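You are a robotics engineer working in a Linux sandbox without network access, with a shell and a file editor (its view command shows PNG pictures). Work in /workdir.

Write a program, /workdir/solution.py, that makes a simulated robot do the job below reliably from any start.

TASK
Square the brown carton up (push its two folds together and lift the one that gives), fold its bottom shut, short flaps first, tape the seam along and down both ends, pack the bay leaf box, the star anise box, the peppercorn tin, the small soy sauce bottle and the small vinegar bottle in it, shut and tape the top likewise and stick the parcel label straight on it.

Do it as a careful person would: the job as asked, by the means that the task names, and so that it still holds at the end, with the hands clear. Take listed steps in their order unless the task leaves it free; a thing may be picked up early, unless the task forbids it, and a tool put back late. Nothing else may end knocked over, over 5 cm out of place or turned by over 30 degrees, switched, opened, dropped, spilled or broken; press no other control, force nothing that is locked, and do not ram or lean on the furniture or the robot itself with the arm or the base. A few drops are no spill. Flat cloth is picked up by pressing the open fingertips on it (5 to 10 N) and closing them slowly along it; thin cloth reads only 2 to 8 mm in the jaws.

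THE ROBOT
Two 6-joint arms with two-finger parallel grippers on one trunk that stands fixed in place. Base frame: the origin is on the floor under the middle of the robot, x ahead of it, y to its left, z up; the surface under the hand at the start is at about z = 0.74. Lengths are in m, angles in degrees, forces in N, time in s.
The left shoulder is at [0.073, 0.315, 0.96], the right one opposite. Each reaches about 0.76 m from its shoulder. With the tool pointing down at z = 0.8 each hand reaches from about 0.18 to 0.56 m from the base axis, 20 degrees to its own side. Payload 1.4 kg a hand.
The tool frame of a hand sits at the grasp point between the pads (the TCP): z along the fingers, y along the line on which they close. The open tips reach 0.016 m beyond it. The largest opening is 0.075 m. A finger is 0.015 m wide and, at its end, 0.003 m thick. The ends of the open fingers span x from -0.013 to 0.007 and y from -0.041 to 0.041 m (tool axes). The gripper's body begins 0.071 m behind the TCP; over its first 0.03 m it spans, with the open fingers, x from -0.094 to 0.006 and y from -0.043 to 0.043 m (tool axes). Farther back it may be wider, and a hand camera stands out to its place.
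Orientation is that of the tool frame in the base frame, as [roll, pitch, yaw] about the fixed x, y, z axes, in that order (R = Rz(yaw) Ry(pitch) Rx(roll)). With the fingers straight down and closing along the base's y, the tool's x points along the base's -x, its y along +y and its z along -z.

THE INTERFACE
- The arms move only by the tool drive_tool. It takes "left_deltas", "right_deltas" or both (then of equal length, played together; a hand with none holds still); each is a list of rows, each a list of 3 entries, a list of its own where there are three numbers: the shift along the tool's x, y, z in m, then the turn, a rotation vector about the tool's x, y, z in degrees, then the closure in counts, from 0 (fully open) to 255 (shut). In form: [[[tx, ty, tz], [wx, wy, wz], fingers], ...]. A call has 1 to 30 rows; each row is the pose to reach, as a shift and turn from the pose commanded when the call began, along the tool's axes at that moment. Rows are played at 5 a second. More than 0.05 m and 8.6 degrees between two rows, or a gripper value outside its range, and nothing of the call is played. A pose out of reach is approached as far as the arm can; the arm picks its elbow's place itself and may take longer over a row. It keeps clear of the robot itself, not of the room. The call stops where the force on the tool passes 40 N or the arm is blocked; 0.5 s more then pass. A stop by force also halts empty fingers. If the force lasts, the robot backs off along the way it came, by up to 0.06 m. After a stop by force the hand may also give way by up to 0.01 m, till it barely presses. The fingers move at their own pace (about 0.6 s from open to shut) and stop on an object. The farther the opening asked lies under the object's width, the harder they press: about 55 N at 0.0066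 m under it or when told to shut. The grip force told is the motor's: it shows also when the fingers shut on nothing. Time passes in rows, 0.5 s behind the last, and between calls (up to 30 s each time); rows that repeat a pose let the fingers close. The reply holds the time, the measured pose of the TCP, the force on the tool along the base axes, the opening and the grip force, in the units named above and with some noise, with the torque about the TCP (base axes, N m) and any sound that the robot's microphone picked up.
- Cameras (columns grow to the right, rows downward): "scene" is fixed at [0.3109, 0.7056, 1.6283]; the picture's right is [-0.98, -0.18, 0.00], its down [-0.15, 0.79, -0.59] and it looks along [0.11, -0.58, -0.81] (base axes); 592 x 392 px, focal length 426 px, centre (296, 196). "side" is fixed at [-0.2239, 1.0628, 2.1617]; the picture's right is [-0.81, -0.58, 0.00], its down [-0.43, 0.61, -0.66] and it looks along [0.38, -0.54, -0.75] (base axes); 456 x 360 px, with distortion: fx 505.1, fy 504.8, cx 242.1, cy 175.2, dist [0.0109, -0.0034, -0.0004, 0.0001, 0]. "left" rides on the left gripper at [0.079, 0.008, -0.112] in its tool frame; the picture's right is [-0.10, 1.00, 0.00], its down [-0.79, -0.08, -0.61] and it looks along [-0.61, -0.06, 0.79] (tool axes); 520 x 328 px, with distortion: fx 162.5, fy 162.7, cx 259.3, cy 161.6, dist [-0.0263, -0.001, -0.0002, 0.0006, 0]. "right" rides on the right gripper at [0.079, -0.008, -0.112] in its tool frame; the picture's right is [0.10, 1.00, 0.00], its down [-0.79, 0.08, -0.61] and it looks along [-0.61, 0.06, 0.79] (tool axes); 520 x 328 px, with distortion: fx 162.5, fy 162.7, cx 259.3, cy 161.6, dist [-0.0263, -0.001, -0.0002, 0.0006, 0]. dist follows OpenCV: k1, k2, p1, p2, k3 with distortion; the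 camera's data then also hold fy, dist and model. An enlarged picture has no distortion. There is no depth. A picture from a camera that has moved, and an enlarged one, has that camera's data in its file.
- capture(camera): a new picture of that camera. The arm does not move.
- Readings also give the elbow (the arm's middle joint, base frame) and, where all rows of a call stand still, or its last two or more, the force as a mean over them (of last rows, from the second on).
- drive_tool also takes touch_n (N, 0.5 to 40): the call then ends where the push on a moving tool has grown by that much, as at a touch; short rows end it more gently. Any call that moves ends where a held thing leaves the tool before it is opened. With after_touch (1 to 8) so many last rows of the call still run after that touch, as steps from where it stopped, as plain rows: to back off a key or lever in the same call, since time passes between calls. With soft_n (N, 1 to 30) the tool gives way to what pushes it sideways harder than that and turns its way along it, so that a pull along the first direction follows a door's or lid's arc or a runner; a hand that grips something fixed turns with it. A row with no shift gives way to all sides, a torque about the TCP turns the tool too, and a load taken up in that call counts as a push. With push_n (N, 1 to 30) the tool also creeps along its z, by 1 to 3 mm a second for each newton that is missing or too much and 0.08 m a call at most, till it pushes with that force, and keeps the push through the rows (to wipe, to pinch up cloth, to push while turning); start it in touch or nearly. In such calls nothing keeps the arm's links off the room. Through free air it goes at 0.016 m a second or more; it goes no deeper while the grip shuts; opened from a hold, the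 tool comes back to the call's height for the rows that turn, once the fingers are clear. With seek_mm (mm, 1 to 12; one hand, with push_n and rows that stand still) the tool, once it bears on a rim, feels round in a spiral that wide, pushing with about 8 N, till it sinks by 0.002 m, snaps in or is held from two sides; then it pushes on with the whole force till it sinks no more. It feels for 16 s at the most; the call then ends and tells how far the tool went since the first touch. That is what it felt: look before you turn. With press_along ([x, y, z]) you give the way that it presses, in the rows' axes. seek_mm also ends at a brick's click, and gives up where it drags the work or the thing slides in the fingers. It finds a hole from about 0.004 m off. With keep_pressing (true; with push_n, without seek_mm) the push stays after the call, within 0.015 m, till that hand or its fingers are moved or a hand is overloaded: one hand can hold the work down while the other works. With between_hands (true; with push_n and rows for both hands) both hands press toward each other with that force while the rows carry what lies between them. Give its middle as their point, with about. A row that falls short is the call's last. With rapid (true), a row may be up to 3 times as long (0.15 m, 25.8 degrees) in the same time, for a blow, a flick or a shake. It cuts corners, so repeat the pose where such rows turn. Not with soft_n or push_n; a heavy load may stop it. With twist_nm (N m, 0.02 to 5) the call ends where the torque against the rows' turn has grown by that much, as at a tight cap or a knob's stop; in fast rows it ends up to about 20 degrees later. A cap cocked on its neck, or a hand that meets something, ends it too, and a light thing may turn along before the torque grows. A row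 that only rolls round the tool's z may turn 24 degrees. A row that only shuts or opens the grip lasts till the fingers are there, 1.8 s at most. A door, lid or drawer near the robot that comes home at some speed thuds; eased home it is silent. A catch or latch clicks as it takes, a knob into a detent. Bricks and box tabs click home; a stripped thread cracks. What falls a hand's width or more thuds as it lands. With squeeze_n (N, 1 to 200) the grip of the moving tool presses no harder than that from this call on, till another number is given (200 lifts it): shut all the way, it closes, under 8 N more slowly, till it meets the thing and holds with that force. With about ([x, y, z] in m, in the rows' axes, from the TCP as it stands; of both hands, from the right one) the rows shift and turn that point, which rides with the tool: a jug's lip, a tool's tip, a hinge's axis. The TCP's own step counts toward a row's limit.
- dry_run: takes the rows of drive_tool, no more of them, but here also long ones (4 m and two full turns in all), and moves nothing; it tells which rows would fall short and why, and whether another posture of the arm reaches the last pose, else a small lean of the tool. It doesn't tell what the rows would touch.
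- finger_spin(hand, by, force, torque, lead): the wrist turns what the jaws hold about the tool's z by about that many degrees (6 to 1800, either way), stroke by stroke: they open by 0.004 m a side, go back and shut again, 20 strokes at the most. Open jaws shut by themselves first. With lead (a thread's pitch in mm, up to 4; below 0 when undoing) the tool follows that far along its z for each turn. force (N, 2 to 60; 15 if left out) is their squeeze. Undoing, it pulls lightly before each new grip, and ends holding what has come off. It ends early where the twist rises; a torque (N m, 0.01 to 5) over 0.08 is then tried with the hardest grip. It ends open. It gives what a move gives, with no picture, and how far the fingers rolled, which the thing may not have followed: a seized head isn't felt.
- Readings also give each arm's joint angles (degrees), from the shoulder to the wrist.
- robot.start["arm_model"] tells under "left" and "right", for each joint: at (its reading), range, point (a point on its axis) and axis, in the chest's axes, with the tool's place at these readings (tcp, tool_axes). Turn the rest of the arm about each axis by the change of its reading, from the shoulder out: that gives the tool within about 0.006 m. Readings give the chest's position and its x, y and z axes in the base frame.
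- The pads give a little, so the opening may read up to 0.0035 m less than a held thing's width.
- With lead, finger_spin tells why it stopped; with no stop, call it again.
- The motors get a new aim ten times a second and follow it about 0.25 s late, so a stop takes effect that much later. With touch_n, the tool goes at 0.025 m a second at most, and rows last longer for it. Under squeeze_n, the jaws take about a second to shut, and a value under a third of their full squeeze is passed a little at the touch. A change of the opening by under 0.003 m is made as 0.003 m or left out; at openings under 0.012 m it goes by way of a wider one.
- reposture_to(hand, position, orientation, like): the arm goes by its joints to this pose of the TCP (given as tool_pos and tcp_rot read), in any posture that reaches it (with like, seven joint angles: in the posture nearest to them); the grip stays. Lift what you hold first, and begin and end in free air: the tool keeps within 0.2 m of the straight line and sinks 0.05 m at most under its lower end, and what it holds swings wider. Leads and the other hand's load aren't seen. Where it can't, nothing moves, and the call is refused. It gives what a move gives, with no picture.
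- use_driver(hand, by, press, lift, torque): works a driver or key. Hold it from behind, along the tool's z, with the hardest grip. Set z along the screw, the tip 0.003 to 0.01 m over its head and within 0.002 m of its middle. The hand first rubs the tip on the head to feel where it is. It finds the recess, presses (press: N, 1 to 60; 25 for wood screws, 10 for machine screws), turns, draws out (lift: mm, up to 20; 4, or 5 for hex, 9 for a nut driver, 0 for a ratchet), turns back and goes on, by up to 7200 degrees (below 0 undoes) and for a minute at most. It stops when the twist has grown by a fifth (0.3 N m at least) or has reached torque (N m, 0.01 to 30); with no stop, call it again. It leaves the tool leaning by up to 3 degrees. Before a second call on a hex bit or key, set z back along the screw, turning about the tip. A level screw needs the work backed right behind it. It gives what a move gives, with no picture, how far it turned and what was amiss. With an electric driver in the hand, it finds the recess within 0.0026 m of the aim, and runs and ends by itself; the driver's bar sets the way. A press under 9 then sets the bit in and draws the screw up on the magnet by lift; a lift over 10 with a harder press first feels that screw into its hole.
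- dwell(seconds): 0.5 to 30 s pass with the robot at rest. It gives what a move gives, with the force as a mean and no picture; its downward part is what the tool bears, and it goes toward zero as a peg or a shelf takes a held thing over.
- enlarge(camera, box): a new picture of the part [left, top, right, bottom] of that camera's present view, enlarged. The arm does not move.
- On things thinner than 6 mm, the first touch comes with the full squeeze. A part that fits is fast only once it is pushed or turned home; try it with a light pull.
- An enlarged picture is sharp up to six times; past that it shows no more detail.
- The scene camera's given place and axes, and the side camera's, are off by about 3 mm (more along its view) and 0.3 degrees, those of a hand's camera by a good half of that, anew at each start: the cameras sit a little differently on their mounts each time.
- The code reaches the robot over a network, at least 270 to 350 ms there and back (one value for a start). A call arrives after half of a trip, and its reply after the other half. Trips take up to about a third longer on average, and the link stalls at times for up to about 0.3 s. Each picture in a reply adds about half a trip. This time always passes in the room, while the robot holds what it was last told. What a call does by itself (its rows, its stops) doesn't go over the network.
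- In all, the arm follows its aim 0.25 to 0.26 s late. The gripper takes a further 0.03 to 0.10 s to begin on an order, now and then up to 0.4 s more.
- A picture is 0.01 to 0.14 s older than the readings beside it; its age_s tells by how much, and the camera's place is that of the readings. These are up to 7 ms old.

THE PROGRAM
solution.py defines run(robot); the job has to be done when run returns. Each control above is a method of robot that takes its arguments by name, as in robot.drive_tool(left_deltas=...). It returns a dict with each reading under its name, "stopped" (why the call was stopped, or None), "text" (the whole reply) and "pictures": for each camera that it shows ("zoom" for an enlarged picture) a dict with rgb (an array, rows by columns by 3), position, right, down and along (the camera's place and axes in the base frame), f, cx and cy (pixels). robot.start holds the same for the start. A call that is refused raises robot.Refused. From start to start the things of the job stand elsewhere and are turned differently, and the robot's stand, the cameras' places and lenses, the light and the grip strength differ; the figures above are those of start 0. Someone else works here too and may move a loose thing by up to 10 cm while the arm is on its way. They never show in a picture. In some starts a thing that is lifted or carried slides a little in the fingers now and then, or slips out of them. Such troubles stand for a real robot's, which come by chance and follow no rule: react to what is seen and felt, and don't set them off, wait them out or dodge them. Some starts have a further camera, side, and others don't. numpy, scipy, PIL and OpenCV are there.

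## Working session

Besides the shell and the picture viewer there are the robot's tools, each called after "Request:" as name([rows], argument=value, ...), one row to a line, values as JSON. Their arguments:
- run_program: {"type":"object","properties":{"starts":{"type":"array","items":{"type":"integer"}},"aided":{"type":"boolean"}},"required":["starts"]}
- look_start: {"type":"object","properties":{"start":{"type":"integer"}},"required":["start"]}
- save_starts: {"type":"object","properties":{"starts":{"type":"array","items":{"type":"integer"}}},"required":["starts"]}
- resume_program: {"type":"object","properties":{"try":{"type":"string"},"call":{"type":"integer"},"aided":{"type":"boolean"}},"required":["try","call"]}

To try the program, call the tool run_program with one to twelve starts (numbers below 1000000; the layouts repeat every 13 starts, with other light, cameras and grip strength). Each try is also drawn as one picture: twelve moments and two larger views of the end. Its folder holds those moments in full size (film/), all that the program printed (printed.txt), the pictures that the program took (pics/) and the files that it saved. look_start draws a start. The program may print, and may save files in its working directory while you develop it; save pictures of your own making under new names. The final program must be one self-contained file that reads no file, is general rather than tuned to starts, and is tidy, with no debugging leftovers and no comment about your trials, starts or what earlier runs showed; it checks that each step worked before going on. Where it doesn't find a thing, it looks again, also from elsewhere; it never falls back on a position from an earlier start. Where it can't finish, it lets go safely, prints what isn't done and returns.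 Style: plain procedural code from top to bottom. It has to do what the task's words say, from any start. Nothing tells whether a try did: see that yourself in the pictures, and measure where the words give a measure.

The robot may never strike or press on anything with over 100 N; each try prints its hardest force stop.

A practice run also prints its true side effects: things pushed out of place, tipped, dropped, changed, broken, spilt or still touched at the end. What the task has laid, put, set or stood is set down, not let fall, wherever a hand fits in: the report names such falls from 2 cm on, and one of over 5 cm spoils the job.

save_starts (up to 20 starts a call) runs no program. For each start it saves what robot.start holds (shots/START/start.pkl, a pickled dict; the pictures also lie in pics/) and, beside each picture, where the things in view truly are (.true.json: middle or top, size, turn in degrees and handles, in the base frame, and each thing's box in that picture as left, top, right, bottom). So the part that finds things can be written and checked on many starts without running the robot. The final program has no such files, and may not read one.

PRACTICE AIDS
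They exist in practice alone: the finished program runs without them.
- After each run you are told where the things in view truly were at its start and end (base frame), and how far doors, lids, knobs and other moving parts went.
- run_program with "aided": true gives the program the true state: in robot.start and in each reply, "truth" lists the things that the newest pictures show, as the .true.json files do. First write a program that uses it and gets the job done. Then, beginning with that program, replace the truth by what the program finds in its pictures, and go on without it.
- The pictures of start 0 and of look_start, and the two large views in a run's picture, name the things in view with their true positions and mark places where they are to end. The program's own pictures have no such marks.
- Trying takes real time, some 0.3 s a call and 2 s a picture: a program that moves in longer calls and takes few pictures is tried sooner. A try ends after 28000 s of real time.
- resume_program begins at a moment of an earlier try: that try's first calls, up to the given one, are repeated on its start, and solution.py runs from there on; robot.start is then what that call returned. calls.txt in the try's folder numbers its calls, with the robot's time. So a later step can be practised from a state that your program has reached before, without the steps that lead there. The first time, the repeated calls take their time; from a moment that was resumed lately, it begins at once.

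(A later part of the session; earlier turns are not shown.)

Request:
run_program(starts=[1011,1012,1013,1014,1015,1016,1017,1018,1019,1020])

```text
start 1011: the program ran to its end; ended at 1800 s after 877 calls; force stops 0; side effects: none; picture: runs/116_start1011/film.png
truly, at the start (base frame, m): bay leaf box middle [0.439, 0.399, 0.76], turned 177.0 degrees; brown carton inside top [0.365, 0.05, 0.818], turned -90.0 degrees; star anise box middle [0.433, 0.269, 0.764], turned 177.0 degrees; peppercorn tin middle [0.349, 0.233, 0.772], turned 177.0 degrees; small soy sauce bottle middle [0.357, 0.443, 0.784], turned 177.0 degrees; small vinegar bottle middle [0.352, 0.338, 0.784], turned 177.0 degrees; parcel label middle [0.445, -0.462, 0.815], turned -86.0 degrees; label feeder middle [0.47, -0.461, 0.777], turned -86.0 degrees; red tape gun middle [0.435, -0.3, 0.769], turned -1.0 degrees; goods tray middle [0.394, 0.336, 0.746], turned 177.0 degrees; brown carton left bottom flap middle [0.325, 0.085, 0.748], turned to 0.0 degrees (shut 90.0, open 0.0); brown carton left wall middle [0.41, 0.085, 0.748], turned to 2.0 degrees (shut 90.0, open 0.0); brown carton right bottom flap middle [0.325, -0.135, 0.744], turned to -0.0 degrees (shut 90.0, open 0.0); brown carton front bottom flap middle [0.321, 0.05, 0.742], turned to 0.0 degrees (shut 90.0, open 0.0); brown carton back bottom flap middle [0.321, -0.1, 0.751], turned to 0.0 degrees (shut 90.0, open 0.0); brown carton left top flap middle [0.495, 0.085, 0.748], turned to 0.0 degrees (shut 90.0, open 0.0)
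truly, at the end (base frame, m): brown carton middle [0.47, -0.139, 0.792], turned -164.0 degrees; bay leaf box middle [0.491, -0.025, 0.803], turned 107.0 degrees; brown carton inside top [0.449, -0.066, 0.748], turned -164.0 degrees; star anise box middle [0.499, -0.02, 0.767], turned -73.0 degrees; peppercorn tin middle [0.526, -0.088, 0.775], turned 168.0 degrees; small soy sauce bottle middle [0.443, -0.094, 0.784], turned -103.0 degrees; small vinegar bottle middle [0.427, -0.044, 0.784], turned -72.0 degrees; parcel label middle [0.458, -0.098, 0.845], turned -73.0 degrees; goods tray middle [0.394, 0.336, 0.746], turned 177.0 degrees; red tape gun middle [0.433, -0.302, 0.769], turned -1.0 degrees; brown carton right top flap middle [0.377, -0.086, 0.839], turned to 90.5 degrees (shut 90.0, open 0.0); brown carton right wall middle [0.341, -0.097, 0.792], turned to 89.5 degrees (shut 90.0, open 0.0); label feeder middle [0.47, -0.461, 0.777], turned -86.0 degrees; brown carton front top flap middle [0.46, -0.103, 0.843], turned to 90.1 degrees (shut 90.0, open 0.0); brown carton back top flap middle [0.437, -0.029, 0.843], turned to 90.1 degrees (shut 90.0, open 0.0); brown carton front bottom flap middle [0.46, -0.103, 0.742], turned to 89.9 degrees (shut 90.0, open 0.0)
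truly, parts that move: brown carton left bottom flap turns from 90 (shut) to 0 (open) degrees: 0 at the start, -0.3 to 148.9 on the way, 89.7 at the end; brown carton left wall turns from 90 (shut) to 0 (open) degrees: 2 at the start, 2 to 132.6 on the way, 89.5 at the end; brown carton right bottom flap turns from 90 (shut) to 0 (open) degrees: -0 at the start, -1 to 110.5 on the way, 89.7 at the end; brown carton front bottom flap turns from 90 (shut) to 0 (open) degrees: 0 at the start, -1.1 to 90.3 on the way, 89.9 at the end; brown carton back bottom flap turns from 90 (shut) to 0 (open) degrees: 0 at the start, -1.2 to 90.3 on the way, 89.9 at the end; brown carton left top flap turns from 90 (shut) to 0 (open) degrees: 0 at the start, -2.2 to 104.2 on the way, 89.8 at the end; brown carton back wall turns from 90 (shut) to 0 (open) degrees: 178 at the start, 47.4 to 178 on the way, 90.5 at the end; brown carton back top flap turns from 90 (shut) to 0 (open) degrees: 0 at the start, -1.8 to 90.3 on the way, 90.1 at the end
The carton is packed, taped and labelled.

start 1012: the program ran to its end; ended at 1773 s after 887 calls; force stops 0; side effects: none; picture: runs/116_start1012/film.png
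truly, at the start (base frame, m): brown carton middle [0.46, 0.15, 0.742], turned -90.0 degrees; bay leaf box middle [0.403, 0.52, 0.76], turned -93.0 degrees; brown carton inside top [0.415, 0.15, 0.818], turned -90.0 degrees; star anise box middle [0.533, 0.513, 0.764], turned -93.0 degrees; peppercorn tin middle [0.568, 0.429, 0.772], turned -93.0 degrees; small soy sauce bottle middle [0.358, 0.439, 0.784], turned -93.0 degrees; small vinegar bottle middle [0.463, 0.433, 0.784], turned -93.0 degrees; parcel label middle [0.484, -0.368, 0.815], turned -76.0 degrees; label feeder middle [0.509, -0.362, 0.777], turned -76.0 degrees; red tape gun middle [0.452, -0.18, 0.769], turned -1.0 degrees; brown carton right bottom flap middle [0.375, -0.035, 0.744], turned to -0.0 degrees (shut 90.0, open 0.0); brown carton right wall middle [0.46, -0.035, 0.744], turned to 2.0 degrees (shut 90.0, open 0.0); brown carton back bottom flap middle [0.371, 0.0, 0.751], turned to 0.0 degrees (shut 90.0, open 0.0); brown carton back wall middle [0.46, 0.0, 0.751], turned to 178.0 degrees (shut 90.0, open 0.0); brown carton back top flap middle [0.549, 0.0, 0.751], turned to 0.0 degrees (shut 90.0, open 0.0); goods tray middle [0.466, 0.475, 0.746], turned -93.0 degrees
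truly, at the end (base frame, m): brown carton middle [0.471, -0.032, 0.792], turned -176.0 degrees; bay leaf box middle [0.514, 0.076, 0.763], turned -86.0 degrees; brown carton inside top [0.465, 0.045, 0.748], turned -176.0 degrees; star anise box middle [0.516, 0.074, 0.799], turned -86.0 degrees; peppercorn tin middle [0.535, 0.0, 0.775], turned -154.0 degrees; small soy sauce bottle middle [0.45, 0.068, 0.784], turned -17.0 degrees; small vinegar bottle middle [0.457, 0.017, 0.784], turned 147.0 degrees; parcel label middle [0.47, 0.021, 0.845], turned -85.0 degrees; label feeder middle [0.509, -0.362, 0.777], turned -76.0 degrees; red tape gun middle [0.452, -0.178, 0.769], turned 0.0 degrees; brown carton back wall middle [0.459, 0.121, 0.792], turned to 90.4 degrees (shut 90.0, open 0.0); brown carton back top flap middle [0.462, 0.083, 0.843], turned to 90.1 degrees (shut 90.0, open 0.0); goods tray middle [0.466, 0.475, 0.746], turned -93.0 degrees; brown carton right top flap middle [0.391, 0.04, 0.835], turned to 95.7 degrees (shut 90.0, open 0.0); brown carton right wall middle [0.353, 0.037, 0.792], turned to 89.6 degrees (shut 90.0, open 0.0); brown carton back bottom flap middle [0.462, 0.083, 0.742], turned to 90.0 degrees (shut 90.0, open 0.0)
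truly, parts that move: brown carton right bottom flap turns from 90 (shut) to 0 (open) degrees: -0 at the start, -1.4 to 111 on the way, 89.7 at the end; brown carton right wall turns from 90 (shut) to 0 (open) degrees: 2 at the start, 2 to 135 on the way, 89.6 at the end; brown carton back bottom flap turns from 90 (shut) to 0 (open) degrees: 0 at the start, -1.5 to 90.3 on the way, 90 at the end; brown carton back wall turns from 90 (shut) to 0 (open) degrees: 178 at the start, 45 to 178 on the way, 90.4 at the end; brown carton back top flap turns from 90 (shut) to 0 (open) degrees: 0 at the start, -0.2 to 90.3 on the way, 90.1 at the end; brown carton left bottom flap turns from 90 (shut) to 0 (open) degrees: 0 at the start, -1.2 to 157.7 on the way, 89.7 at the end; brown carton front bottom flap turns from 90 (shut) to 0 (open) degrees: 0 at the start, 0 to 90.4 on the way, 90 at the end; brown carton left wall turns from 90 (shut) to 0 (open) degrees: 2 at the start, 2 to 135 on the way, 89.6 at the end
The carton is packed, taped and labelled.

start 1013: the program ran to its end; ended at 1782 s after 880 calls; force stops 0; side effects: none; picture: runs/116_start1013/film.png
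truly, at the start (base frame, m): bay leaf box middle [0.535, 0.319, 0.76], turned 48.0 degrees; brown carton inside top [0.462, 0.064, 0.818], turned -101.0 degrees; star anise box middle [0.439, 0.406, 0.764], turned 48.0 degrees; peppercorn tin middle [0.464, 0.494, 0.772], turned 48.0 degrees; small soy sauce bottle middle [0.621, 0.354, 0.784], turned 48.0 degrees; small vinegar bottle middle [0.543, 0.425, 0.784], turned 48.0 degrees; parcel label middle [0.494, -0.46, 0.815], turned -90.0 degrees; brown carton back bottom flap middle [0.39, -0.074, 0.751], turned to 0.0 degrees (shut 90.0, open 0.0); brown carton right bottom flap middle [0.387, -0.109, 0.744], turned to -0.0 degrees (shut 90.0, open 0.0); brown carton front bottom flap middle [0.419, 0.073, 0.742], turned to 0.0 degrees (shut 90.0, open 0.0); brown carton left bottom flap middle [0.43, 0.107, 0.748], turned to 0.0 degrees (shut 90.0, open 0.0); brown carton back wall middle [0.477, -0.092, 0.751], turned to 178.0 degrees (shut 90.0, open 0.0); brown carton left wall middle [0.513, 0.09, 0.748], turned to 2.0 degrees (shut 90.0, open 0.0); brown carton back top flap middle [0.564, -0.109, 0.751], turned to 0.0 degrees (shut 90.0, open 0.0); red tape gun middle [0.451, -0.284, 0.769], turned -5.0 degrees; goods tray middle [0.515, 0.394, 0.746], turned 48.0 degrees
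truly, at the end (base frame, m): brown carton middle [0.459, -0.112, 0.792], turned 176.0 degrees; bay leaf box middle [0.521, -0.012, 0.803], turned 86.0 degrees; brown carton inside top [0.465, -0.035, 0.748], turned 176.0 degrees; star anise box middle [0.53, -0.011, 0.767], turned 87.0 degrees; peppercorn tin middle [0.531, -0.084, 0.775], turned 88.0 degrees; small soy sauce bottle middle [0.455, -0.061, 0.784], turned -79.0 degrees; small vinegar bottle middle [0.452, -0.008, 0.786], turned 142.0 degrees; parcel label middle [0.462, -0.063, 0.845], turned -93.0 degrees; red tape gun middle [0.442, -0.282, 0.769], turned -5.0 degrees; brown carton front top flap middle [0.462, -0.074, 0.843], turned to 90.1 degrees (shut 90.0, open 0.0); goods tray middle [0.515, 0.394, 0.746], turned 48.0 degrees; label feeder middle [0.52, -0.46, 0.777], turned -90.0 degrees; brown carton right top flap middle [0.39, -0.03, 0.835], turned to 96.1 degrees (shut 90.0, open 0.0); brown carton right wall middle [0.352, -0.027, 0.792], turned to 89.3 degrees (shut 90.0, open 0.0); brown carton back wall middle [0.468, 0.042, 0.792], turned to 90.7 degrees (shut 90.0, open 0.0); brown carton back top flap middle [0.466, 0.004, 0.843], turned to 90.1 degrees (shut 90.0, open 0.0)
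truly, parts that move: brown carton back bottom flap turns from 90 (shut) to 0 (open) degrees: 0 at the start, -1.7 to 90.3 on the way, 90 at the end; brown carton right bottom flap turns from 90 (shut) to 0 (open) degrees: -0 at the start, -0.3 to 111.1 on the way, 89.7 at the end; brown carton front bottom flap turns from 90 (shut) to 0 (open) degrees: 0 at the start, 0 to 90.3 on the way, 90 at the end; brown carton left bottom flap turns from 90 (shut) to 0 (open) degrees: 0 at the start, -0.1 to 149.9 on the way, 89.7 at the end; brown carton back wall turns from 90 (shut) to 0 (open) degrees: 178 at the start, 45 to 178 on the way, 90.7 at the end; brown carton left wall turns from 90 (shut) to 0 (open) degrees: 2 at the start, 2 to 135 on the way, 89.3 at the end; brown carton back top flap turns from 90 (shut) to 0 (open) degrees: 0 at the start, -0.3 to 90.3 on the way, 90.1 at the end; brown carton right wall turns from 90 (shut) to 0 (open) degrees: 2 at the start, 2 to 135 on the way, 89.3 at the end
The carton is packed, taped and labelled.

start 1014: the program ran to its end; ended at 1886 s after 957 calls; force stops 0; side effects: none; picture: runs/116_start1014/film.png
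truly, at the start (base frame, m): brown carton middle [0.419, 0.047, 0.742], turned -91.0 degrees; bay leaf box middle [0.67, 0.404, 0.76], turned 139.0 degrees; brown carton inside top [0.375, 0.048, 0.818], turned -91.0 degrees; star anise box middle [0.585, 0.306, 0.764], turned 139.0 degrees; peppercorn tin middle [0.497, 0.33, 0.772], turned 139.0 degrees; small soy sauce bottle middle [0.633, 0.49, 0.784], turned 139.0 degrees; small vinegar bottle middle [0.564, 0.41, 0.784], turned 139.0 degrees; parcel label middle [0.461, -0.459, 0.815], turned -94.0 degrees; label feeder middle [0.487, -0.461, 0.777], turned -94.0 degrees; red tape gun middle [0.469, -0.287, 0.769], turned -4.0 degrees; brown carton right bottom flap middle [0.33, -0.136, 0.744], turned to -0.0 degrees (shut 90.0, open 0.0); brown carton right wall middle [0.415, -0.138, 0.744], turned to 2.0 degrees (shut 90.0, open 0.0); brown carton back bottom flap middle [0.327, -0.101, 0.751], turned to 0.0 degrees (shut 90.0, open 0.0); brown carton back wall middle [0.416, -0.103, 0.751], turned to 178.0 degrees (shut 90.0, open 0.0); brown carton back top flap middle [0.504, -0.105, 0.751], turned to 0.0 degrees (shut 90.0, open 0.0)
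truly, at the end (base frame, m): brown carton middle [0.505, -0.14, 0.792], turned -173.0 degrees; bay leaf box middle [0.546, -0.034, 0.803], turned 97.0 degrees; brown carton inside top [0.496, -0.064, 0.748], turned -173.0 degrees; star anise box middle [0.557, -0.031, 0.767], turned 98.0 degrees; peppercorn tin middle [0.575, -0.101, 0.775], turned -147.0 degrees; small soy sauce bottle middle [0.493, -0.092, 0.784], turned -168.0 degrees; small vinegar bottle middle [0.478, -0.037, 0.786], turned -116.0 degrees; parcel label middle [0.501, -0.097, 0.845], turned -82.0 degrees; red tape gun middle [0.473, -0.288, 0.769], turned -5.0 degrees; label feeder middle [0.487, -0.461, 0.777], turned -94.0 degrees; brown carton right top flap middle [0.422, -0.073, 0.836], turned to 95.2 degrees (shut 90.0, open 0.0); brown carton right wall middle [0.384, -0.077, 0.792], turned to 89.4 degrees (shut 90.0, open 0.0); brown carton front top flap middle [0.501, -0.102, 0.843], turned to 90.1 degrees (shut 90.0, open 0.0); brown carton back top flap middle [0.49, -0.026, 0.843], turned to 90.1 degrees (shut 90.0, open 0.0); brown carton front bottom flap middle [0.501, -0.102, 0.742], turned to 90.0 degrees (shut 90.0, open 0.0); goods tray middle [0.596, 0.383, 0.746], turned 139.0 degrees
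truly, parts that move: brown carton right bottom flap turns from 90 (shut) to 0 (open) degrees: -0 at the start, -0.8 to 102.9 on the way, 89.7 at the end; brown carton right wall turns from 90 (shut) to 0 (open) degrees: 2 at the start, 2 to 135 on the way, 89.4 at the end; brown carton back bottom flap turns from 90 (shut) to 0 (open) degrees: 0 at the start, -1.1 to 90.3 on the way, 90 at the end; brown carton back wall turns from 90 (shut) to 0 (open) degrees: 178 at the start, 45 to 178 on the way, 90.6 at the end; brown carton back top flap turns from 90 (shut) to 0 (open) degrees: 0 at the start, -0.7 to 90.3 on the way, 90.1 at the end; brown carton left bottom flap turns from 90 (shut) to 0 (open) degrees: 0 at the start, -0.6 to 160.4 on the way, 89.7 at the end; brown carton left wall turns from 90 (shut) to 0 (open) degrees: 2 at the start, 2 to 135 on the way, 89.4 at the end; brown carton left top flap turns from 90 (shut) to 0 (open) degrees: 0 at the start, -2.1 to 103.8 on the way, 89.8 at the end
Could not tape its bottom: the arm stopped in row 1 (right hand): the held thing left the tool; the commanded pose is now the measured one.
The carton is packed, taped and labelled.

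start 1015: the program ran to its end; ended at 1906 s after 954 calls; force stops 0; side effects: none; picture: runs/116_start1015/film.png
truly, at the start (base frame, m): bay leaf box middle [0.564, 0.352, 0.76], turned 41.0 degrees; brown carton inside top [0.47, 0.102, 0.818], turned -90.0 degrees; star anise box middle [0.479, 0.451, 0.764], turned 41.0 degrees; peppercorn tin middle [0.515, 0.535, 0.772], turned 41.0 degrees; small soy sauce bottle middle [0.653, 0.377, 0.784], turned 41.0 degrees; small vinegar bottle middle [0.585, 0.456, 0.784], turned 41.0 degrees; parcel label middle [0.494, -0.41, 0.815], turned -90.0 degrees; brown carton back bottom flap middle [0.425, -0.048, 0.751], turned to 0.0 degrees (shut 90.0, open 0.0); brown carton front bottom flap middle [0.426, 0.102, 0.742], turned to 0.0 degrees (shut 90.0, open 0.0); brown carton left bottom flap middle [0.43, 0.137, 0.748], turned to 0.0 degrees (shut 90.0, open 0.0); brown carton back wall middle [0.514, -0.048, 0.751], turned to 178.0 degrees (shut 90.0, open 0.0); red tape gun middle [0.462, -0.25, 0.769], turned 9.0 degrees; brown carton left wall middle [0.515, 0.137, 0.748], turned to 2.0 degrees (shut 90.0, open 0.0); brown carton back top flap middle [0.603, -0.049, 0.751], turned to 0.0 degrees (shut 90.0, open 0.0); brown carton front top flap middle [0.604, 0.101, 0.742], turned to 0.0 degrees (shut 90.0, open 0.0); goods tray middle [0.553, 0.429, 0.746], turned 41.0 degrees
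truly, at the end (base frame, m): brown carton middle [0.503, -0.114, 0.792], turned -175.0 degrees; bay leaf box middle [0.55, -0.006, 0.803], turned 95.0 degrees; brown carton inside top [0.496, -0.037, 0.748], turned -175.0 degrees; star anise box middle [0.558, -0.002, 0.767], turned 97.0 degrees; peppercorn tin middle [0.572, -0.073, 0.775], turned 68.0 degrees; small soy sauce bottle middle [0.492, -0.062, 0.784], turned -83.0 degrees; small vinegar bottle middle [0.479, -0.012, 0.784], turned -69.0 degrees; parcel label middle [0.497, -0.072, 0.845], turned -85.0 degrees; red tape gun middle [0.452, -0.252, 0.769], turned 9.0 degrees; label feeder middle [0.52, -0.41, 0.777], turned -90.0 degrees; brown carton right top flap middle [0.421, -0.043, 0.837], turned to 93.7 degrees (shut 90.0, open 0.0); brown carton right wall middle [0.383, -0.047, 0.792], turned to 89.0 degrees (shut 90.0, open 0.0); brown carton front top flap middle [0.499, -0.076, 0.843], turned to 90.1 degrees (shut 90.0, open 0.0); goods tray middle [0.553, 0.429, 0.746], turned 41.0 degrees; brown carton back wall middle [0.487, 0.039, 0.793], turned to 91.0 degrees (shut 90.0, open 0.0); brown carton back top flap middle [0.49, 0.001, 0.843], turned to 90.1 degrees (shut 90.0, open 0.0)
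truly, parts that move: brown carton back bottom flap turns from 90 (shut) to 0 (open) degrees: 0 at the start, -4.1 to 90.3 on the way, 90 at the end; brown carton front bottom flap turns from 90 (shut) to 0 (open) degrees: 0 at the start, -0.1 to 90.3 on the way, 90 at the end; brown carton left bottom flap turns from 90 (shut) to 0 (open) degrees: 0 at the start, -0.9 to 149 on the way, 89.7 at the end; brown carton back wall turns from 90 (shut) to 0 (open) degrees: 178 at the start, 45 to 178 on the way, 91 at the end; brown carton left wall turns from 90 (shut) to 0 (open) degrees: 2 at the start, 2 to 135 on the way, 89 at the end; brown carton back top flap turns from 90 (shut) to 0 (open) degrees: 0 at the start, -0.2 to 90.3 on the way, 90.1 at the end; brown carton front top flap turns from 90 (shut) to 0 (open) degrees: 0 at the start, -1.3 to 90.3 on the way, 90.1 at the end; brown carton left top flap turns from 90 (shut) to 0 (open) degrees: 0 at the start, -2.3 to 103.8 on the way, 89.8 at the end
Could not put the tape gun back: the arm stopped in row 4 (right hand): the held thing left the tool; the commanded pose is now the measured one.
The carton is packed, taped and labelled.

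start 1016: the program ran to its end; ended at 1860 s after 934 calls; force stops 1, the hardest at 50 N; side effects: none; picture: runs/116_start1016/film.png
truly, at the start (base frame, m): bay leaf box middle [0.653, 0.414, 0.76], turned 132.0 degrees; brown carton inside top [0.465, 0.1, 0.818], turned -90.0 degrees; star anise box middle [0.557, 0.326, 0.764], turned 132.0 degrees; peppercorn tin middle [0.472, 0.36, 0.772], turned 132.0 degrees; small soy sauce bottle middle [0.626, 0.503, 0.784], turned 132.0 degrees; small vinegar bottle middle [0.548, 0.432, 0.784], turned 132.0 degrees; parcel label middle [0.476, -0.403, 0.815], turned -99.0 degrees; label feeder middle [0.502, -0.407, 0.777], turned -99.0 degrees; red tape gun middle [0.53, -0.26, 0.769], turned 0.0 degrees; brown carton back bottom flap middle [0.421, -0.05, 0.751], turned to 0.0 degrees (shut 90.0, open 0.0)
truly, at the end (base frame, m): brown carton middle [0.526, 0.009, 0.792], turned 178.0 degrees; bay leaf box middle [0.582, 0.107, 0.803], turned 88.0 degrees; brown carton inside top [0.529, 0.086, 0.748], turned 178.0 degrees; star anise box middle [0.587, 0.11, 0.767], turned 89.0 degrees; peppercorn tin middle [0.6, 0.038, 0.775], turned -173.0 degrees; small soy sauce bottle middle [0.52, 0.057, 0.784], turned 162.0 degrees; small vinegar bottle middle [0.518, 0.111, 0.784], turned 0.0 degrees; parcel label middle [0.531, 0.048, 0.845], turned -98.0 degrees; label feeder middle [0.502, -0.407, 0.777], turned -99.0 degrees; brown carton right top flap middle [0.455, 0.089, 0.838], turned to 91.5 degrees (shut 90.0, open 0.0); brown carton right wall middle [0.417, 0.09, 0.792], turned to 89.8 degrees (shut 90.0, open 0.0); brown carton back top flap middle [0.53, 0.124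, 0.843], turned to 90.0 degrees (shut 90.0, open 0.0); red tape gun middle [0.526, -0.261, 0.769], turned 0.0 degrees; brown carton back wall middle [0.532, 0.162, 0.793], turned to 90.2 degrees (shut 90.0, open 0.0); goods tray middle [0.577, 0.401, 0.746], turned 132.0 degrees; brown carton front top flap middle [0.528, 0.047, 0.843], turned to 90.1 degrees (shut 90.0, open 0.0)
truly, parts that move: brown carton back bottom flap turns from 90 (shut) to 0 (open) degrees: 0 at the start, -4.4 to 90.3 on the way, 90 at the end; brown carton back wall turns from 90 (shut) to 0 (open) degrees: 178 at the start, 45 to 178 on the way, 90.2 at the end; brown carton left bottom flap turns from 90 (shut) to 0 (open) degrees: 0 at the start, -0.9 to 147.8 on the way, 89.7 at the end; brown carton front bottom flap turns from 90 (shut) to 0 (open) degrees: 0 at the start, 0 to 90.3 on the way, 90 at the end; brown carton left wall turns from 90 (shut) to 0 (open) degrees: 2 at the start, 2 to 135 on the way, 89.8 at the end; brown carton left top flap turns from 90 (shut) to 0 (open) degrees: 0 at the start, -1.6 to 104.3 on the way, 89.8 at the end; brown carton right bottom flap turns from 90 (shut) to 0 (open) degrees: -0 at the start, -1.5 to 114.6 on the way, 89.7 at the end; brown carton right wall turns from 90 (shut) to 0 (open) degrees: 2 at the start, 2 to 135 on the way, 89.8 at the end
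Could not lay the label on it: the arm stopped in row 1 (right hand): the force on the tool passed its limit at 50 N (the readings are from after the stop); the commanded pose is now the measured one.
The carton is packed, taped and labelled.

start 1017: the program ran to its end; ended at 1901 s after 993 calls; force stops 0; side effects: none; picture: runs/116_start1017/film.png
truly, at the start (base frame, m): brown carton middle [0.41, 0.2, 0.742], turned -90.0 degrees; bay leaf box middle [0.612, 0.527, 0.76], turned 118.0 degrees; brown carton inside top [0.365, 0.2, 0.818], turned -90.0 degrees; star anise box middle [0.497, 0.467, 0.764], turned 118.0 degrees; peppercorn tin middle [0.423, 0.521, 0.772], turned 118.0 degrees; small soy sauce bottle middle [0.608, 0.62, 0.784], turned 118.0 degrees; small vinegar bottle middle [0.515, 0.571, 0.784], turned 118.0 degrees; parcel label middle [0.444, -0.31, 0.815], turned -90.0 degrees; brown carton back bottom flap middle [0.321, 0.05, 0.751], turned to 0.0 degrees (shut 90.0, open 0.0); brown carton back wall middle [0.41, 0.05, 0.751], turned to 178.0 degrees (shut 90.0, open 0.0); brown carton front bottom flap middle [0.321, 0.2, 0.742], turned to 0.0 degrees (shut 90.0, open 0.0); brown carton left bottom flap middle [0.325, 0.235, 0.748], turned to 0.0 degrees (shut 90.0, open 0.0); brown carton back top flap middle [0.499, 0.05, 0.751], turned to 0.0 degrees (shut 90.0, open 0.0); brown carton left wall middle [0.41, 0.235, 0.748], turned to 2.0 degrees (shut 90.0, open 0.0); red tape gun middle [0.43, -0.16, 0.769], turned 0.0 degrees; brown carton front top flap middle [0.499, 0.2, 0.742], turned to 0.0 degrees (shut 90.0, open 0.0)
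truly, at the end (base frame, m): brown carton middle [0.425, -0.017, 0.792], turned 177.0 degrees; bay leaf box middle [0.485, 0.08, 0.803], turned 88.0 degrees; star anise box middle [0.492, 0.083, 0.767], turned 89.0 degrees; peppercorn tin middle [0.496, 0.011, 0.775], turned 151.0 degrees; small soy sauce bottle middle [0.42, 0.03, 0.784], turned -73.0 degrees; small vinegar bottle middle [0.416, 0.085, 0.786], turned -29.0 degrees; parcel label middle [0.434, 0.021, 0.845], turned -101.0 degrees; label feeder middle [0.47, -0.31, 0.777], turned -90.0 degrees; brown carton right top flap middle [0.355, 0.064, 0.838], turned to 92.4 degrees (shut 90.0, open 0.0); brown carton back top flap middle [0.431, 0.098, 0.843], turned to 90.1 degrees (shut 90.0, open 0.0); brown carton back wall middle [0.433, 0.137, 0.792], turned to 90.1 degrees (shut 90.0, open 0.0); brown carton right wall middle [0.317, 0.066, 0.792], turned to 89.9 degrees (shut 90.0, open 0.0); red tape gun middle [0.432, -0.158, 0.769], turned 0.0 degrees; brown carton front top flap middle [0.427, 0.021, 0.843], turned to 90.1 degrees (shut 90.0, open 0.0); brown carton back bottom flap middle [0.431, 0.099, 0.742], turned to 90.0 degrees (shut 90.0, open 0.0); brown carton left top flap middle [0.502, 0.056, 0.839], turned to 89.8 degrees (shut 90.0, open 0.0)
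truly, parts that move: brown carton back bottom flap turns from 90 (shut) to 0 (open) degrees: 0 at the start, -2.4 to 90.3 on the way, 90 at the end; brown carton back wall turns from 90 (shut) to 0 (open) degrees: 178 at the start, 45 to 178 on the way, 90.1 at the end; brown carton front bottom flap turns from 90 (shut) to 0 (open) degrees: 0 at the start, -1.1 to 90.3 on the way, 90 at the end; brown carton left bottom flap turns from 90 (shut) to 0 (open) degrees: 0 at the start, -1.4 to 146.2 on the way, 89.7 at the end; brown carton back top flap turns from 90 (shut) to 0 (open) degrees: 0 at the start, -0.2 to 90.3 on the way, 90.1 at the end; brown carton left wall turns from 90 (shut) to 0 (open) degrees: 2 at the start, 2 to 135 on the way, 89.9 at the end; brown carton front top flap turns from 90 (shut) to 0 (open) degrees: 0 at the start, -1.3 to 90.3 on the way, 90.1 at the end; brown carton left top flap turns from 90 (shut) to 0 (open) degrees: 0 at the start, -1.6 to 104.3 on the way, 89.8 at the end
The carton is packed, taped and labelled.

start 1018: the program ran to its end; ended at 2245 s after 1120 calls; force stops 1, the hardest at 40 N; side effects: none; picture: runs/116_start1018/film.png
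truly, at the start (base frame, m): brown carton middle [0.389, 0.051, 0.742], turned -87.0 degrees; bay leaf box middle [0.619, 0.267, 0.76], turned 63.0 degrees; brown carton inside top [0.345, 0.049, 0.818], turned -87.0 degrees; star anise box middle [0.503, 0.326, 0.764], turned 63.0 degrees; peppercorn tin middle [0.505, 0.417, 0.772], turned 63.0 degrees; small soy sauce bottle middle [0.693, 0.324, 0.784], turned 63.0 degrees; small vinegar bottle middle [0.599, 0.371, 0.784], turned 63.0 degrees; parcel label middle [0.423, -0.459, 0.815], turned -91.0 degrees; brown carton back bottom flap middle [0.308, -0.103, 0.751], turned to 0.0 degrees (shut 90.0, open 0.0); brown carton front bottom flap middle [0.3, 0.046, 0.742], turned to 0.0 degrees (shut 90.0, open 0.0); brown carton left bottom flap middle [0.303, 0.082, 0.748], turned to 0.0 degrees (shut 90.0, open 0.0); brown carton back wall middle [0.396, -0.099, 0.751], turned to 178.0 degrees (shut 90.0, open 0.0); brown carton left wall middle [0.388, 0.086, 0.748], turned to 2.0 degrees (shut 90.0, open 0.0); brown carton back top flap middle [0.485, -0.095, 0.751], turned to 0.0 degrees (shut 90.0, open 0.0); brown carton front top flap middle [0.478, 0.055, 0.742], turned to 0.0 degrees (shut 90.0, open 0.0); brown carton left top flap middle [0.472, 0.09, 0.748], turned to 0.0 degrees (shut 90.0, open 0.0)
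truly, at the end (base frame, m): brown carton middle [0.458, -0.014, 0.792], turned 174.0 degrees; bay leaf box middle [0.522, 0.084, 0.803], turned 84.0 degrees; brown carton inside top [0.466, 0.062, 0.748], turned 174.0 degrees; peppercorn tin middle [0.531, 0.011, 0.775], turned 112.0 degrees; small soy sauce bottle middle [0.454, 0.036, 0.784], turned 106.0 degrees; small vinegar bottle middle [0.456, 0.092, 0.784], turned -71.0 degrees; parcel label middle [0.467, 0.032, 0.845], turned -95.0 degrees; red tape gun middle [0.411, -0.285, 0.769], turned 6.0 degrees; label feeder middle [0.449, -0.46, 0.777], turned -91.0 degrees; brown carton right top flap middle [0.391, 0.07, 0.835], turned to 96.4 degrees (shut 90.0, open 0.0); brown carton right wall middle [0.353, 0.074, 0.792], turned to 89.2 degrees (shut 90.0, open 0.0); brown carton back top flap middle [0.468, 0.101, 0.843], turned to 90.1 degrees (shut 90.0, open 0.0); brown carton back wall middle [0.472, 0.139, 0.792], turned to 90.8 degrees (shut 90.0, open 0.0); brown carton front top flap middle [0.462, 0.024, 0.843], turned to 90.1 degrees (shut 90.0, open 0.0); brown carton back bottom flap middle [0.468, 0.101, 0.742], turned to 90.0 degrees (shut 90.0, open 0.0); goods tray middle [0.58, 0.334, 0.746], turned 63.0 degrees
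truly, parts that move: brown carton back bottom flap turns from 90 (shut) to 0 (open) degrees: 0 at the start, -2.5 to 90.4 on the way, 90 at the end; brown carton front bottom flap turns from 90 (shut) to 0 (open) degrees: 0 at the start, -0.2 to 90.3 on the way, 90 at the end; brown carton left bottom flap turns from 90 (shut) to 0 (open) degrees: 0 at the start, 0 to 151.3 on the way, 89.7 at the end; brown carton back wall turns from 90 (shut) to 0 (open) degrees: 178 at the start, 45 to 178 on the way, 90.8 at the end; brown carton left wall turns from 90 (shut) to 0 (open) degrees: 2 at the start, 2 to 135 on the way, 89.2 at the end; brown carton back top flap turns from 90 (shut) to 0 (open) degrees: 0 at the start, -1.8 to 90.3 on the way, 90.1 at the end; brown carton front top flap turns from 90 (shut) to 0 (open) degrees: 0 at the start, -1.3 to 90.3 on the way, 90.1 at the end; brown carton left top flap turns from 90 (shut) to 0 (open) degrees: 0 at the start, -1.4 to 104.4 on the way, 89.8 at the end
Could not tape its bottom: the tape does not lie all along the seam.
Could not tape its bottom: the arm stopped in row 2 (left hand): the force on the tool passed its limit at 40 N (the readings are from after the stop); the commanded pose is now the measured one.
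The carton is packed, taped and labelled.

start 1019: the program ran to its end; ended at 2039 s after 1090 calls; force stops 0; side effects: none; picture: runs/116_start1019/film.png
truly, at the start (base frame, m): brown carton middle [0.398, 0.0, 0.742], turned -98.0 degrees; bay leaf box middle [0.588, 0.371, 0.76], turned 159.0 degrees; brown carton inside top [0.354, 0.007, 0.818], turned -98.0 degrees; star anise box middle [0.542, 0.25, 0.764], turned 159.0 degrees; peppercorn tin middle [0.451, 0.241, 0.772], turned 159.0 degrees; small soy sauce bottle middle [0.523, 0.438, 0.784], turned 159.0 degrees; small vinegar bottle middle [0.486, 0.34, 0.784], turned 159.0 degrees; parcel label middle [0.444, -0.51, 0.815], turned -90.0 degrees; red tape gun middle [0.417, -0.345, 0.769], turned 1.0 degrees; label feeder middle [0.47, -0.51, 0.777], turned -90.0 degrees; brown carton right bottom flap middle [0.288, -0.171, 0.744], turned to -0.0 degrees (shut 90.0, open 0.0); brown carton right wall middle [0.372, -0.183, 0.744], turned to 2.0 degrees (shut 90.0, open 0.0); brown carton back bottom flap middle [0.289, -0.135, 0.751], turned to 0.0 degrees (shut 90.0, open 0.0); brown carton back wall middle [0.377, -0.148, 0.751], turned to 178.0 degrees (shut 90.0, open 0.0); brown carton back top flap middle [0.465, -0.161, 0.751], turned to 0.0 degrees (shut 90.0, open 0.0); goods tray middle [0.526, 0.325, 0.746], turned 159.0 degrees
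truly, at the end (base frame, m): brown carton middle [0.448, -0.186, 0.792], turned -179.0 degrees; bay leaf box middle [0.5, -0.085, 0.803], turned 95.0 degrees; star anise box middle [0.509, -0.078, 0.767], turned 94.0 degrees; peppercorn tin middle [0.519, -0.145, 0.775], turned 133.0 degrees; small soy sauce bottle middle [0.441, -0.132, 0.784], turned -111.0 degrees; small vinegar bottle middle [0.432, -0.082, 0.784], turned 47.0 degrees; parcel label middle [0.419, -0.138, 0.847], turned -77.0 degrees; brown carton right top flap middle [0.373, -0.109, 0.836], turned to 94.2 degrees (shut 90.0, open 0.0); brown carton front top flap middle [0.447, -0.148, 0.843], turned to 90.1 degrees (shut 90.0, open 0.0); brown carton right wall middle [0.335, -0.11, 0.792], turned to 89.4 degrees (shut 90.0, open 0.0); brown carton back top flap middle [0.445, -0.07, 0.844], turned to 89.4 degrees (shut 90.0, open 0.0); label feeder middle [0.47, -0.51, 0.777], turned -90.0 degrees; brown carton front bottom flap middle [0.447, -0.147, 0.742], turned to 89.9 degrees (shut 90.0, open 0.0); brown carton left top flap middle [0.52, -0.108, 0.839], turned to 89.8 degrees (shut 90.0, open 0.0); goods tray middle [0.526, 0.325, 0.746], turned 159.0 degrees; red tape gun middle [0.309, -0.623, 0.769], turned 10.0 degrees
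truly, parts that move: brown carton right bottom flap turns from 90 (shut) to 0 (open) degrees: -0 at the start, -1.2 to 109.7 on the way, 89.7 at the end; brown carton right wall turns from 90 (shut) to 0 (open) degrees: 2 at the start, 2 to 135 on the way, 89.4 at the end; brown carton back bottom flap turns from 90 (shut) to 0 (open) degrees: 0 at the start, -1.9 to 90.3 on the way, 89.9 at the end; brown carton back wall turns from 90 (shut) to 0 (open) degrees: 178 at the start, 45 to 178 on the way, 90.6 at the end; brown carton back top flap turns from 90 (shut) to 0 (open) degrees: 0 at the start, -1.8 to 89.9 on the way, 89.4 at the end; brown carton front bottom flap turns from 90 (shut) to 0 (open) degrees: 0 at the start, -0.5 to 90.3 on the way, 89.9 at the end; brown carton left wall turns from 90 (shut) to 0 (open) degrees: 2 at the start, 2 to 135 on the way, 89.4 at the end; brown carton left top flap turns from 90 (shut) to 0 (open) degrees: 0 at the start, -2.1 to 104.1 on the way, 89.8 at the end
Could not lay the tape gun ready: the arm stopped in row 4 (right hand): the held thing left the tool; the commanded pose is now the measured one.
Could not press the label on: the label does not lie straight on the carton.
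Could not press the label on: the label does not lie straight on the carton.
Could not press the label on: the label does not lie straight on the carton.
Could not press the label on: the label does not lie straight on the carton.
Not done: press the label on; put the tape gun back.

start 1020: the program ran to its end; ended at 1842 s after 927 calls; force stops 0; side effects: none; picture: runs/116_start1020/film.png
truly, at the start (base frame, m): brown carton middle [0.407, -0.001, 0.742], turned -88.0 degrees; bay leaf box middle [0.612, 0.324, 0.76], turned 118.0 degrees; brown carton inside top [0.362, -0.002, 0.818], turned -88.0 degrees; star anise box middle [0.497, 0.263, 0.764], turned 118.0 degrees; peppercorn tin middle [0.423, 0.317, 0.772], turned 118.0 degrees; small soy sauce bottle middle [0.607, 0.417, 0.784], turned 118.0 degrees; small vinegar bottle middle [0.515, 0.368, 0.784], turned 118.0 degrees; parcel label middle [0.418, -0.51, 0.815], turned -83.0 degrees; brown carton front bottom flap middle [0.318, -0.004, 0.742], turned to 0.0 degrees (shut 90.0, open 0.0); brown carton left bottom flap middle [0.321, 0.031, 0.748], turned to 0.0 degrees (shut 90.0, open 0.0); brown carton back bottom flap middle [0.324, -0.154, 0.751], turned to 0.0 degrees (shut 90.0, open 0.0); brown carton left wall middle [0.406, 0.035, 0.748], turned to 2.0 degrees (shut 90.0, open 0.0); brown carton right bottom flap middle [0.329, -0.189, 0.744], turned to -0.0 degrees (shut 90.0, open 0.0); brown carton back wall middle [0.412, -0.15, 0.751], turned to 178.0 degrees (shut 90.0, open 0.0); goods tray middle [0.534, 0.331, 0.746], turned 118.0 degrees; brown carton left top flap middle [0.491, 0.038, 0.748], turned to 0.0 degrees (shut 90.0, open 0.0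)
truly, at the end (base frame, m): brown carton middle [0.455, -0.045, 0.792], turned -177.0 degrees; bay leaf box middle [0.505, 0.061, 0.803], turned 94.0 degrees; brown carton inside top [0.45, 0.031, 0.748], turned -177.0 degrees; star anise box middle [0.512, 0.064, 0.767], turned 95.0 degrees; peppercorn tin middle [0.528, -0.006, 0.775], turned 179.0 degrees; small soy sauce bottle middle [0.445, 0.005, 0.784], turned -154.0 degrees; small vinegar bottle middle [0.435, 0.056, 0.784], turned -135.0 degrees; parcel label middle [0.449, 0.0, 0.845], turned -93.0 degrees; red tape gun middle [0.412, -0.323, 0.769], turned -2.0 degrees; label feeder middle [0.444, -0.507, 0.777], turned -83.0 degrees; brown carton back wall middle [0.445, 0.108, 0.793], turned to 90.3 degrees (shut 90.0, open 0.0); brown carton back top flap middle [0.447, 0.07, 0.843], turned to 90.1 degrees (shut 90.0, open 0.0); brown carton right top flap middle [0.376, 0.027, 0.835], turned to 96.5 degrees (shut 90.0, open 0.0); goods tray middle [0.534, 0.331, 0.746], turned 118.0 degrees; brown carton right wall middle [0.338, 0.025, 0.792], turned to 89.7 degrees (shut 90.0, open 0.0); brown carton front top flap middle [0.453, -0.007, 0.843], turned to 90.1 degrees (shut 90.0, open 0.0)
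truly, parts that move: brown carton front bottom flap turns from 90 (shut) to 0 (open) degrees: 0 at the start, 0 to 90.3 on the way, 89.9 at the end; brown carton left bottom flap turns from 90 (shut) to 0 (open) degrees: 0 at the start, -0.1 to 151.9 on the way, 89.7 at the end; brown carton back bottom flap turns from 90 (shut) to 0 (open) degrees: 0 at the start, -0.9 to 90.2 on the way, 89.9 at the end; brown carton left wall turns from 90 (shut) to 0 (open) degrees: 2 at the start, 2 to 134.9 on the way, 89.7 at the end; brown carton right bottom flap turns from 90 (shut) to 0 (open) degrees: -0 at the start, -0.8 to 110.2 on the way, 89.7 at the end; brown carton back wall turns from 90 (shut) to 0 (open) degrees: 178 at the start, 45.1 to 178 on the way, 90.3 at the end; brown carton left top flap turns from 90 (shut) to 0 (open) degrees: 0 at the start, -1.8 to 103.8 on the way, 89.8 at the end; brown carton back top flap turns from 90 (shut) to 0 (open) degrees: 0 at the start, -1.7 to 90.3 on the way, 90.1 at the end
Could not pack the goods: the small soy sauce bottle is not to be seen.
The carton is packed, taped and labelled.
```

```bash
cd /workdir && cat new/n_label.py
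```

```text
# ---------------------------------------------------------------- the label

LABEL_BALLS = np.array([[x, y, -0.02 - y / 3, 0.02] for x in (-0.025, 0.025) for y in (-0.03, 0, 0.03)])
DABS = np.array([tip_at(NONE, leaning(way, tilt, roll)) for way in (0, 90, 180, 270) for tilt in (10, 20, 30) for roll in ((90, -90) if way % 180 else (0, 180))])
PRESSES = np.array([tip_at(0.03 * Y, leaning(way, tilt, roll)) for way in range(0, 360, 45) for tilt in (22, 38) for roll in range(0, 360, 90)])


def label_spot(turn):
    """The label's place in the carton's frame: in the middle of the near flap, along the seam."""
    return placed(-0.034, 0, TOP, turn)


def label_grip(skew, flip, tilt):
    """The tool's pose, in the label's frame, for pinching its free end."""
    return tip_at([0.025 * sin(skew), -0.045 - 0.004 * sin(skew) ** 2, 0], leaning(90 + skew, 90 - tilt, 90 * flip))


def label_options():
    """Ways to pinch the label on its feeder and to lay it, as (skew, flip, tilt, turn), with the room for each pinch."""
    options = np.array(list(itertools.product(range(-90, 91, 15), (1, -1), (8, 16, 24, 32, 40), (0, 180))))
    T = S["things"]["label"] @ np.array([label_grip(*option[:3]) for option in options])
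    return options, np.min([ease("right", one, room("label"), (), 0.03) for one in (T, backed(T, 0.05), moved(T, 0.06 * UP))], 0)


def laying(option, height=0.0):
    """The tool's pose over the carton; a pinch that is both skewed and tilted turns the label in the jaws, which is made up for."""
    skew, flip, tilt, turn = option
    twist = math.degrees(0.3 * (1 - cos(tilt)) * sin(2 * skew))
    return moved(label_spot(turn - twist) @ label_grip(skew, flip, 26), (height + 0.004) * UP)


def drawn_out(T, out, up):
    return moved(T, up * UP - out * unit(T[:3, 2] * (X + Y)))


def laying_ways(options):
    """The tool's poses, in the carton's frame, for laying the label, for coming to it and for leaving it."""
    return [np.array([drawn_out(laying(option), out, up) for option in options]) for out, up in ((0, 0), (0, 0.07), (0.04, 0.04))]


def holding(B, option):
    """The left hand's pose, in the carton's frame, for holding the label down while the right hand lets it go, and the room it has."""
    poses = label_spot(option[3]) @ PRESSES
    score = press_room(B, poses, room("carton"), np.vstack([outline("right", B @ T[0]) for T in laying_ways([option])]))
    return poses[score.argmax()], score.max()


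def dab_room(L):
    """The room that each hand has for each way of dabbing all over a label at L."""
    corners = [L @ pose([x, y, z]) @ DABS for x in (-0.026, 0.026) for y in (-0.05, 0.05) for z in (0, 0.05)]
    return np.array([np.min([ease(hand, T, room("carton")) for T in corners], 0) for hand in HANDS])


def label_flaws(options):
    return np.abs(options[:, 0]) / 500 + np.maximum(options[:, 2] - 20, 0) / 100


def sliding(B, then):
    return [B @ pose(WAIST)] + line(B @ pose(WAIST), then @ pose(WAIST), 0.02, 5.0)


def labelling_place(B, nip_choice):
    """A place off the gun's home where the right hand can lay the label on the carton."""
    options, score = label_options()
    score = np.minimum(score, 0.7) - label_flaws(options)
    options = np.unique(options[score > score.max() - 0.1] * [1, 1, 0, 1], axis=0)
    ways = laying_ways(options)
    needs = [("right", T, 0.012, None) for T in ways]
    needs += [(hand, pose(WAIST + 0.035 * SIDE[hand] * X) @ nip_choice[hand][0], WIDE, None) for hand in HANDS]

    def further(then):
        laid = np.min([ease("right", then @ T, room("carton"), (), 0.012) for T in ways], 0)
        laid = max(min(laid[k], holding(then, options[k])[1]) for k in np.argsort(-laid)[:3])
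        tighter = [score.max() for hand, score in nip_scores(nip_choice, sliding(B, then)).items() if score.max() < nip_choice[hand][2].max() - 0.03]
        return min(*tighter, dab_room(then @ label_spot(0)).max(), laid, 0.75) - np.dot(apart(B, then), [0.25, 0.0008])

    return best_place(needs, ON_BOTTOM, np.arange(0, 141, 10), further, 0.025, avoid=[block(S["gun's home"], [-0.19, -0.08, -0.03], [0.16, 0.07, 0.1])])[0]


def shift_carton():
    then = S["things"]["carton"] = carry(WAIST, labelling_place, sliding)
    rest(*HANDS)
    find_carton()
    log("  shifted", truth_line("shifted"))  #dbg
    if not close(S["things"]["carton"], then, 0.03, 15):
        raise Trouble("the carton has not come along")


def label_on(T, least):
    """The label's pose if the half away from its free end lies flat near the pose T and shows that clearly, else None."""
    found, score = find(glance(T[:3, 3], 0.12), HALF_LABEL_PROBES, T[2, 3], T[:2, 3] - 0.04, T[:2, 3] + 0.04, yaw_of(T) + np.arange(-24, 25, 6), 0.008)
    log("  label on", mm((inv(T) @ found)[:2, 3]), round(yaw_of(inv(T) @ found), 1), round(score, 2), true_miss("label", found))  #dbg
    return found if score > least and close(found, T, 0.045, 30) else None


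def label_option():
    """The best way to pinch the label and to lay it on the carton where that stands."""
    B, (options, score) = S["things"]["carton"], label_options()
    for T in laying_ways(options):
        score = np.minimum(score, ease("right", B @ T, room("carton"), (), 0.012))
    few = np.argsort(label_flaws(options) - np.minimum(score, 0.7))[:12]
    options, score = options[few], np.minimum(score[few], [holding(B, option)[1] for option in options[few]])
    k = (np.minimum(score, 0.7) - label_flaws(options)).argmax()
    log("  label grip", options[k], score[k].round(2))  #dbg
    return options[k]


def take_label():
    """Pinches the label's free end and peels it off the feeder; returns how it is pinched."""
    S["things"].setdefault("label", S["things"]["feeder"])
    for _ in range(5):
        option = label_option()
        grip = label_grip(*option[:3])
        travel("right", backed(S["things"]["label"] @ grip, 0.055), room(), 0.03)
        stayed = look_again("label", ["right"])
        L = S["things"]["feeder"] = S["things"]["label"]
        if not stayed:
            continue
        go("right", backed(L @ grip, 0.035), step=0.012)
        settle("right", backed(L @ grip, 0.035), 3)
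        go("right", told("right") @ pose([0, 0, 0.035]), step=0.01)
        settle("right", L @ grip, 3)
        jaws("right", 0.0, squeeze_n=40)
        go("right", *[moved(told("right"), up * UP - back * L[:3, 1]) for up, back in ((0.02, 0.008), (0.09, 0.02))], step=0.008)
        S["load"]["right"] = carried(inv(grip), LABEL_BALLS)
        travel("right", S["things"]["carton"] @ laying(option, 0.085), room("label"))
        if label_on(L, 0.6) is None:
            S["things"].pop("label")
            return option
        S["load"]["right"] = None
    raise Trouble("the label could not be taken")


def lay_label(option):
    """Lowers the label on its spot and shifts it there until it lies straight; the left hand holds it down while the right one lets go."""
    if not find_carton(()):
        travel("right", S["things"]["carton"] @ laying(option, 0.085), room())
    B = aimed = S["things"]["carton"]
    for height in (0.085, 0.06, 0.04, 0.025, 0.012, 0.004, 0.0):
        servo({"right": effort(B @ laying(option, height))})
    spot = S["label spot"] = label_spot(option[3])
    S["load"]["right"], hold = None, holding(B, option)[0]
    travel("left", moved(B @ hold, 0.05 * UP), room(), 0.0)
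    shot("laid", "left")  #dbg
    for _ in range(2):
        lies = label_on(B @ spot, 0.8)
        if lies is None or close(lies, B @ spot, 0.016, 5):
            break
        aimed = B @ spot @ inv(lies) @ aimed
        for height in (0.015, 0.015, 0.004, 0.0):
            servo({"right": effort(aimed @ laying(option, height))})
        with contextlib.suppress(Trouble):
            find_carton(())
        B = S["things"]["carton"]
    press_down(B @ hold, 9)
    jaws("right", 0.012)
    go("right", drawn_out(told("right"), 0.028, 0), drawn_out(told("right"), 0.04, 0.04), step=0.006)
    shot("let go", "left")  #dbg
    go("left", here("left"), moved(here("left"), 0.05 * UP), step=0.015)


def put_label():
    if "label spot" not in S:
        lay_label(take_label())


def press_label():
    """Presses the label on with the fingertips, from its middle outward; rubbing would drag the carton."""
    L = S["things"]["carton"] @ S["label spot"]
    score = dab_room(L)
    h, k = np.unravel_index(score.argmax(), score.shape)
    hand, dab = HANDS[h], DABS[k]
    log("  dab", hand, k, score[h, k].round(2))  #dbg
    rest(OTHER[hand])
    travel(hand, L @ pose(0.045 * UP) @ dab, room(), 0.0)
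    for x in (0, 0.026, -0.026):
        for y in (0, 0.016, 0.033, 0.049, -0.016, -0.033, -0.049):
            over, down = L @ pose([x, y, 0.01]) @ dab, L @ pose([x, y, 0]) @ dab
            servo({hand: effort(over)}, 0.02)
            play({hand: [moved(T, S["trim"][hand]) for T in [down] + [pushing(hand, down, -7 * UP)] * 3 + [over]]})
    go(hand, moved(told(hand), 0.04 * UP))
    rest(hand)
    find_carton()
    lies = label_on(S["things"]["carton"] @ S["label spot"], 0.4)
    shot("labelled", "scene", radius=0.14)  #dbg
    if lies is None or apart(lies, S["things"]["carton"] @ S["label spot"])[1] > 8:
        raise Trouble("the label does not lie straight on the carton")
```

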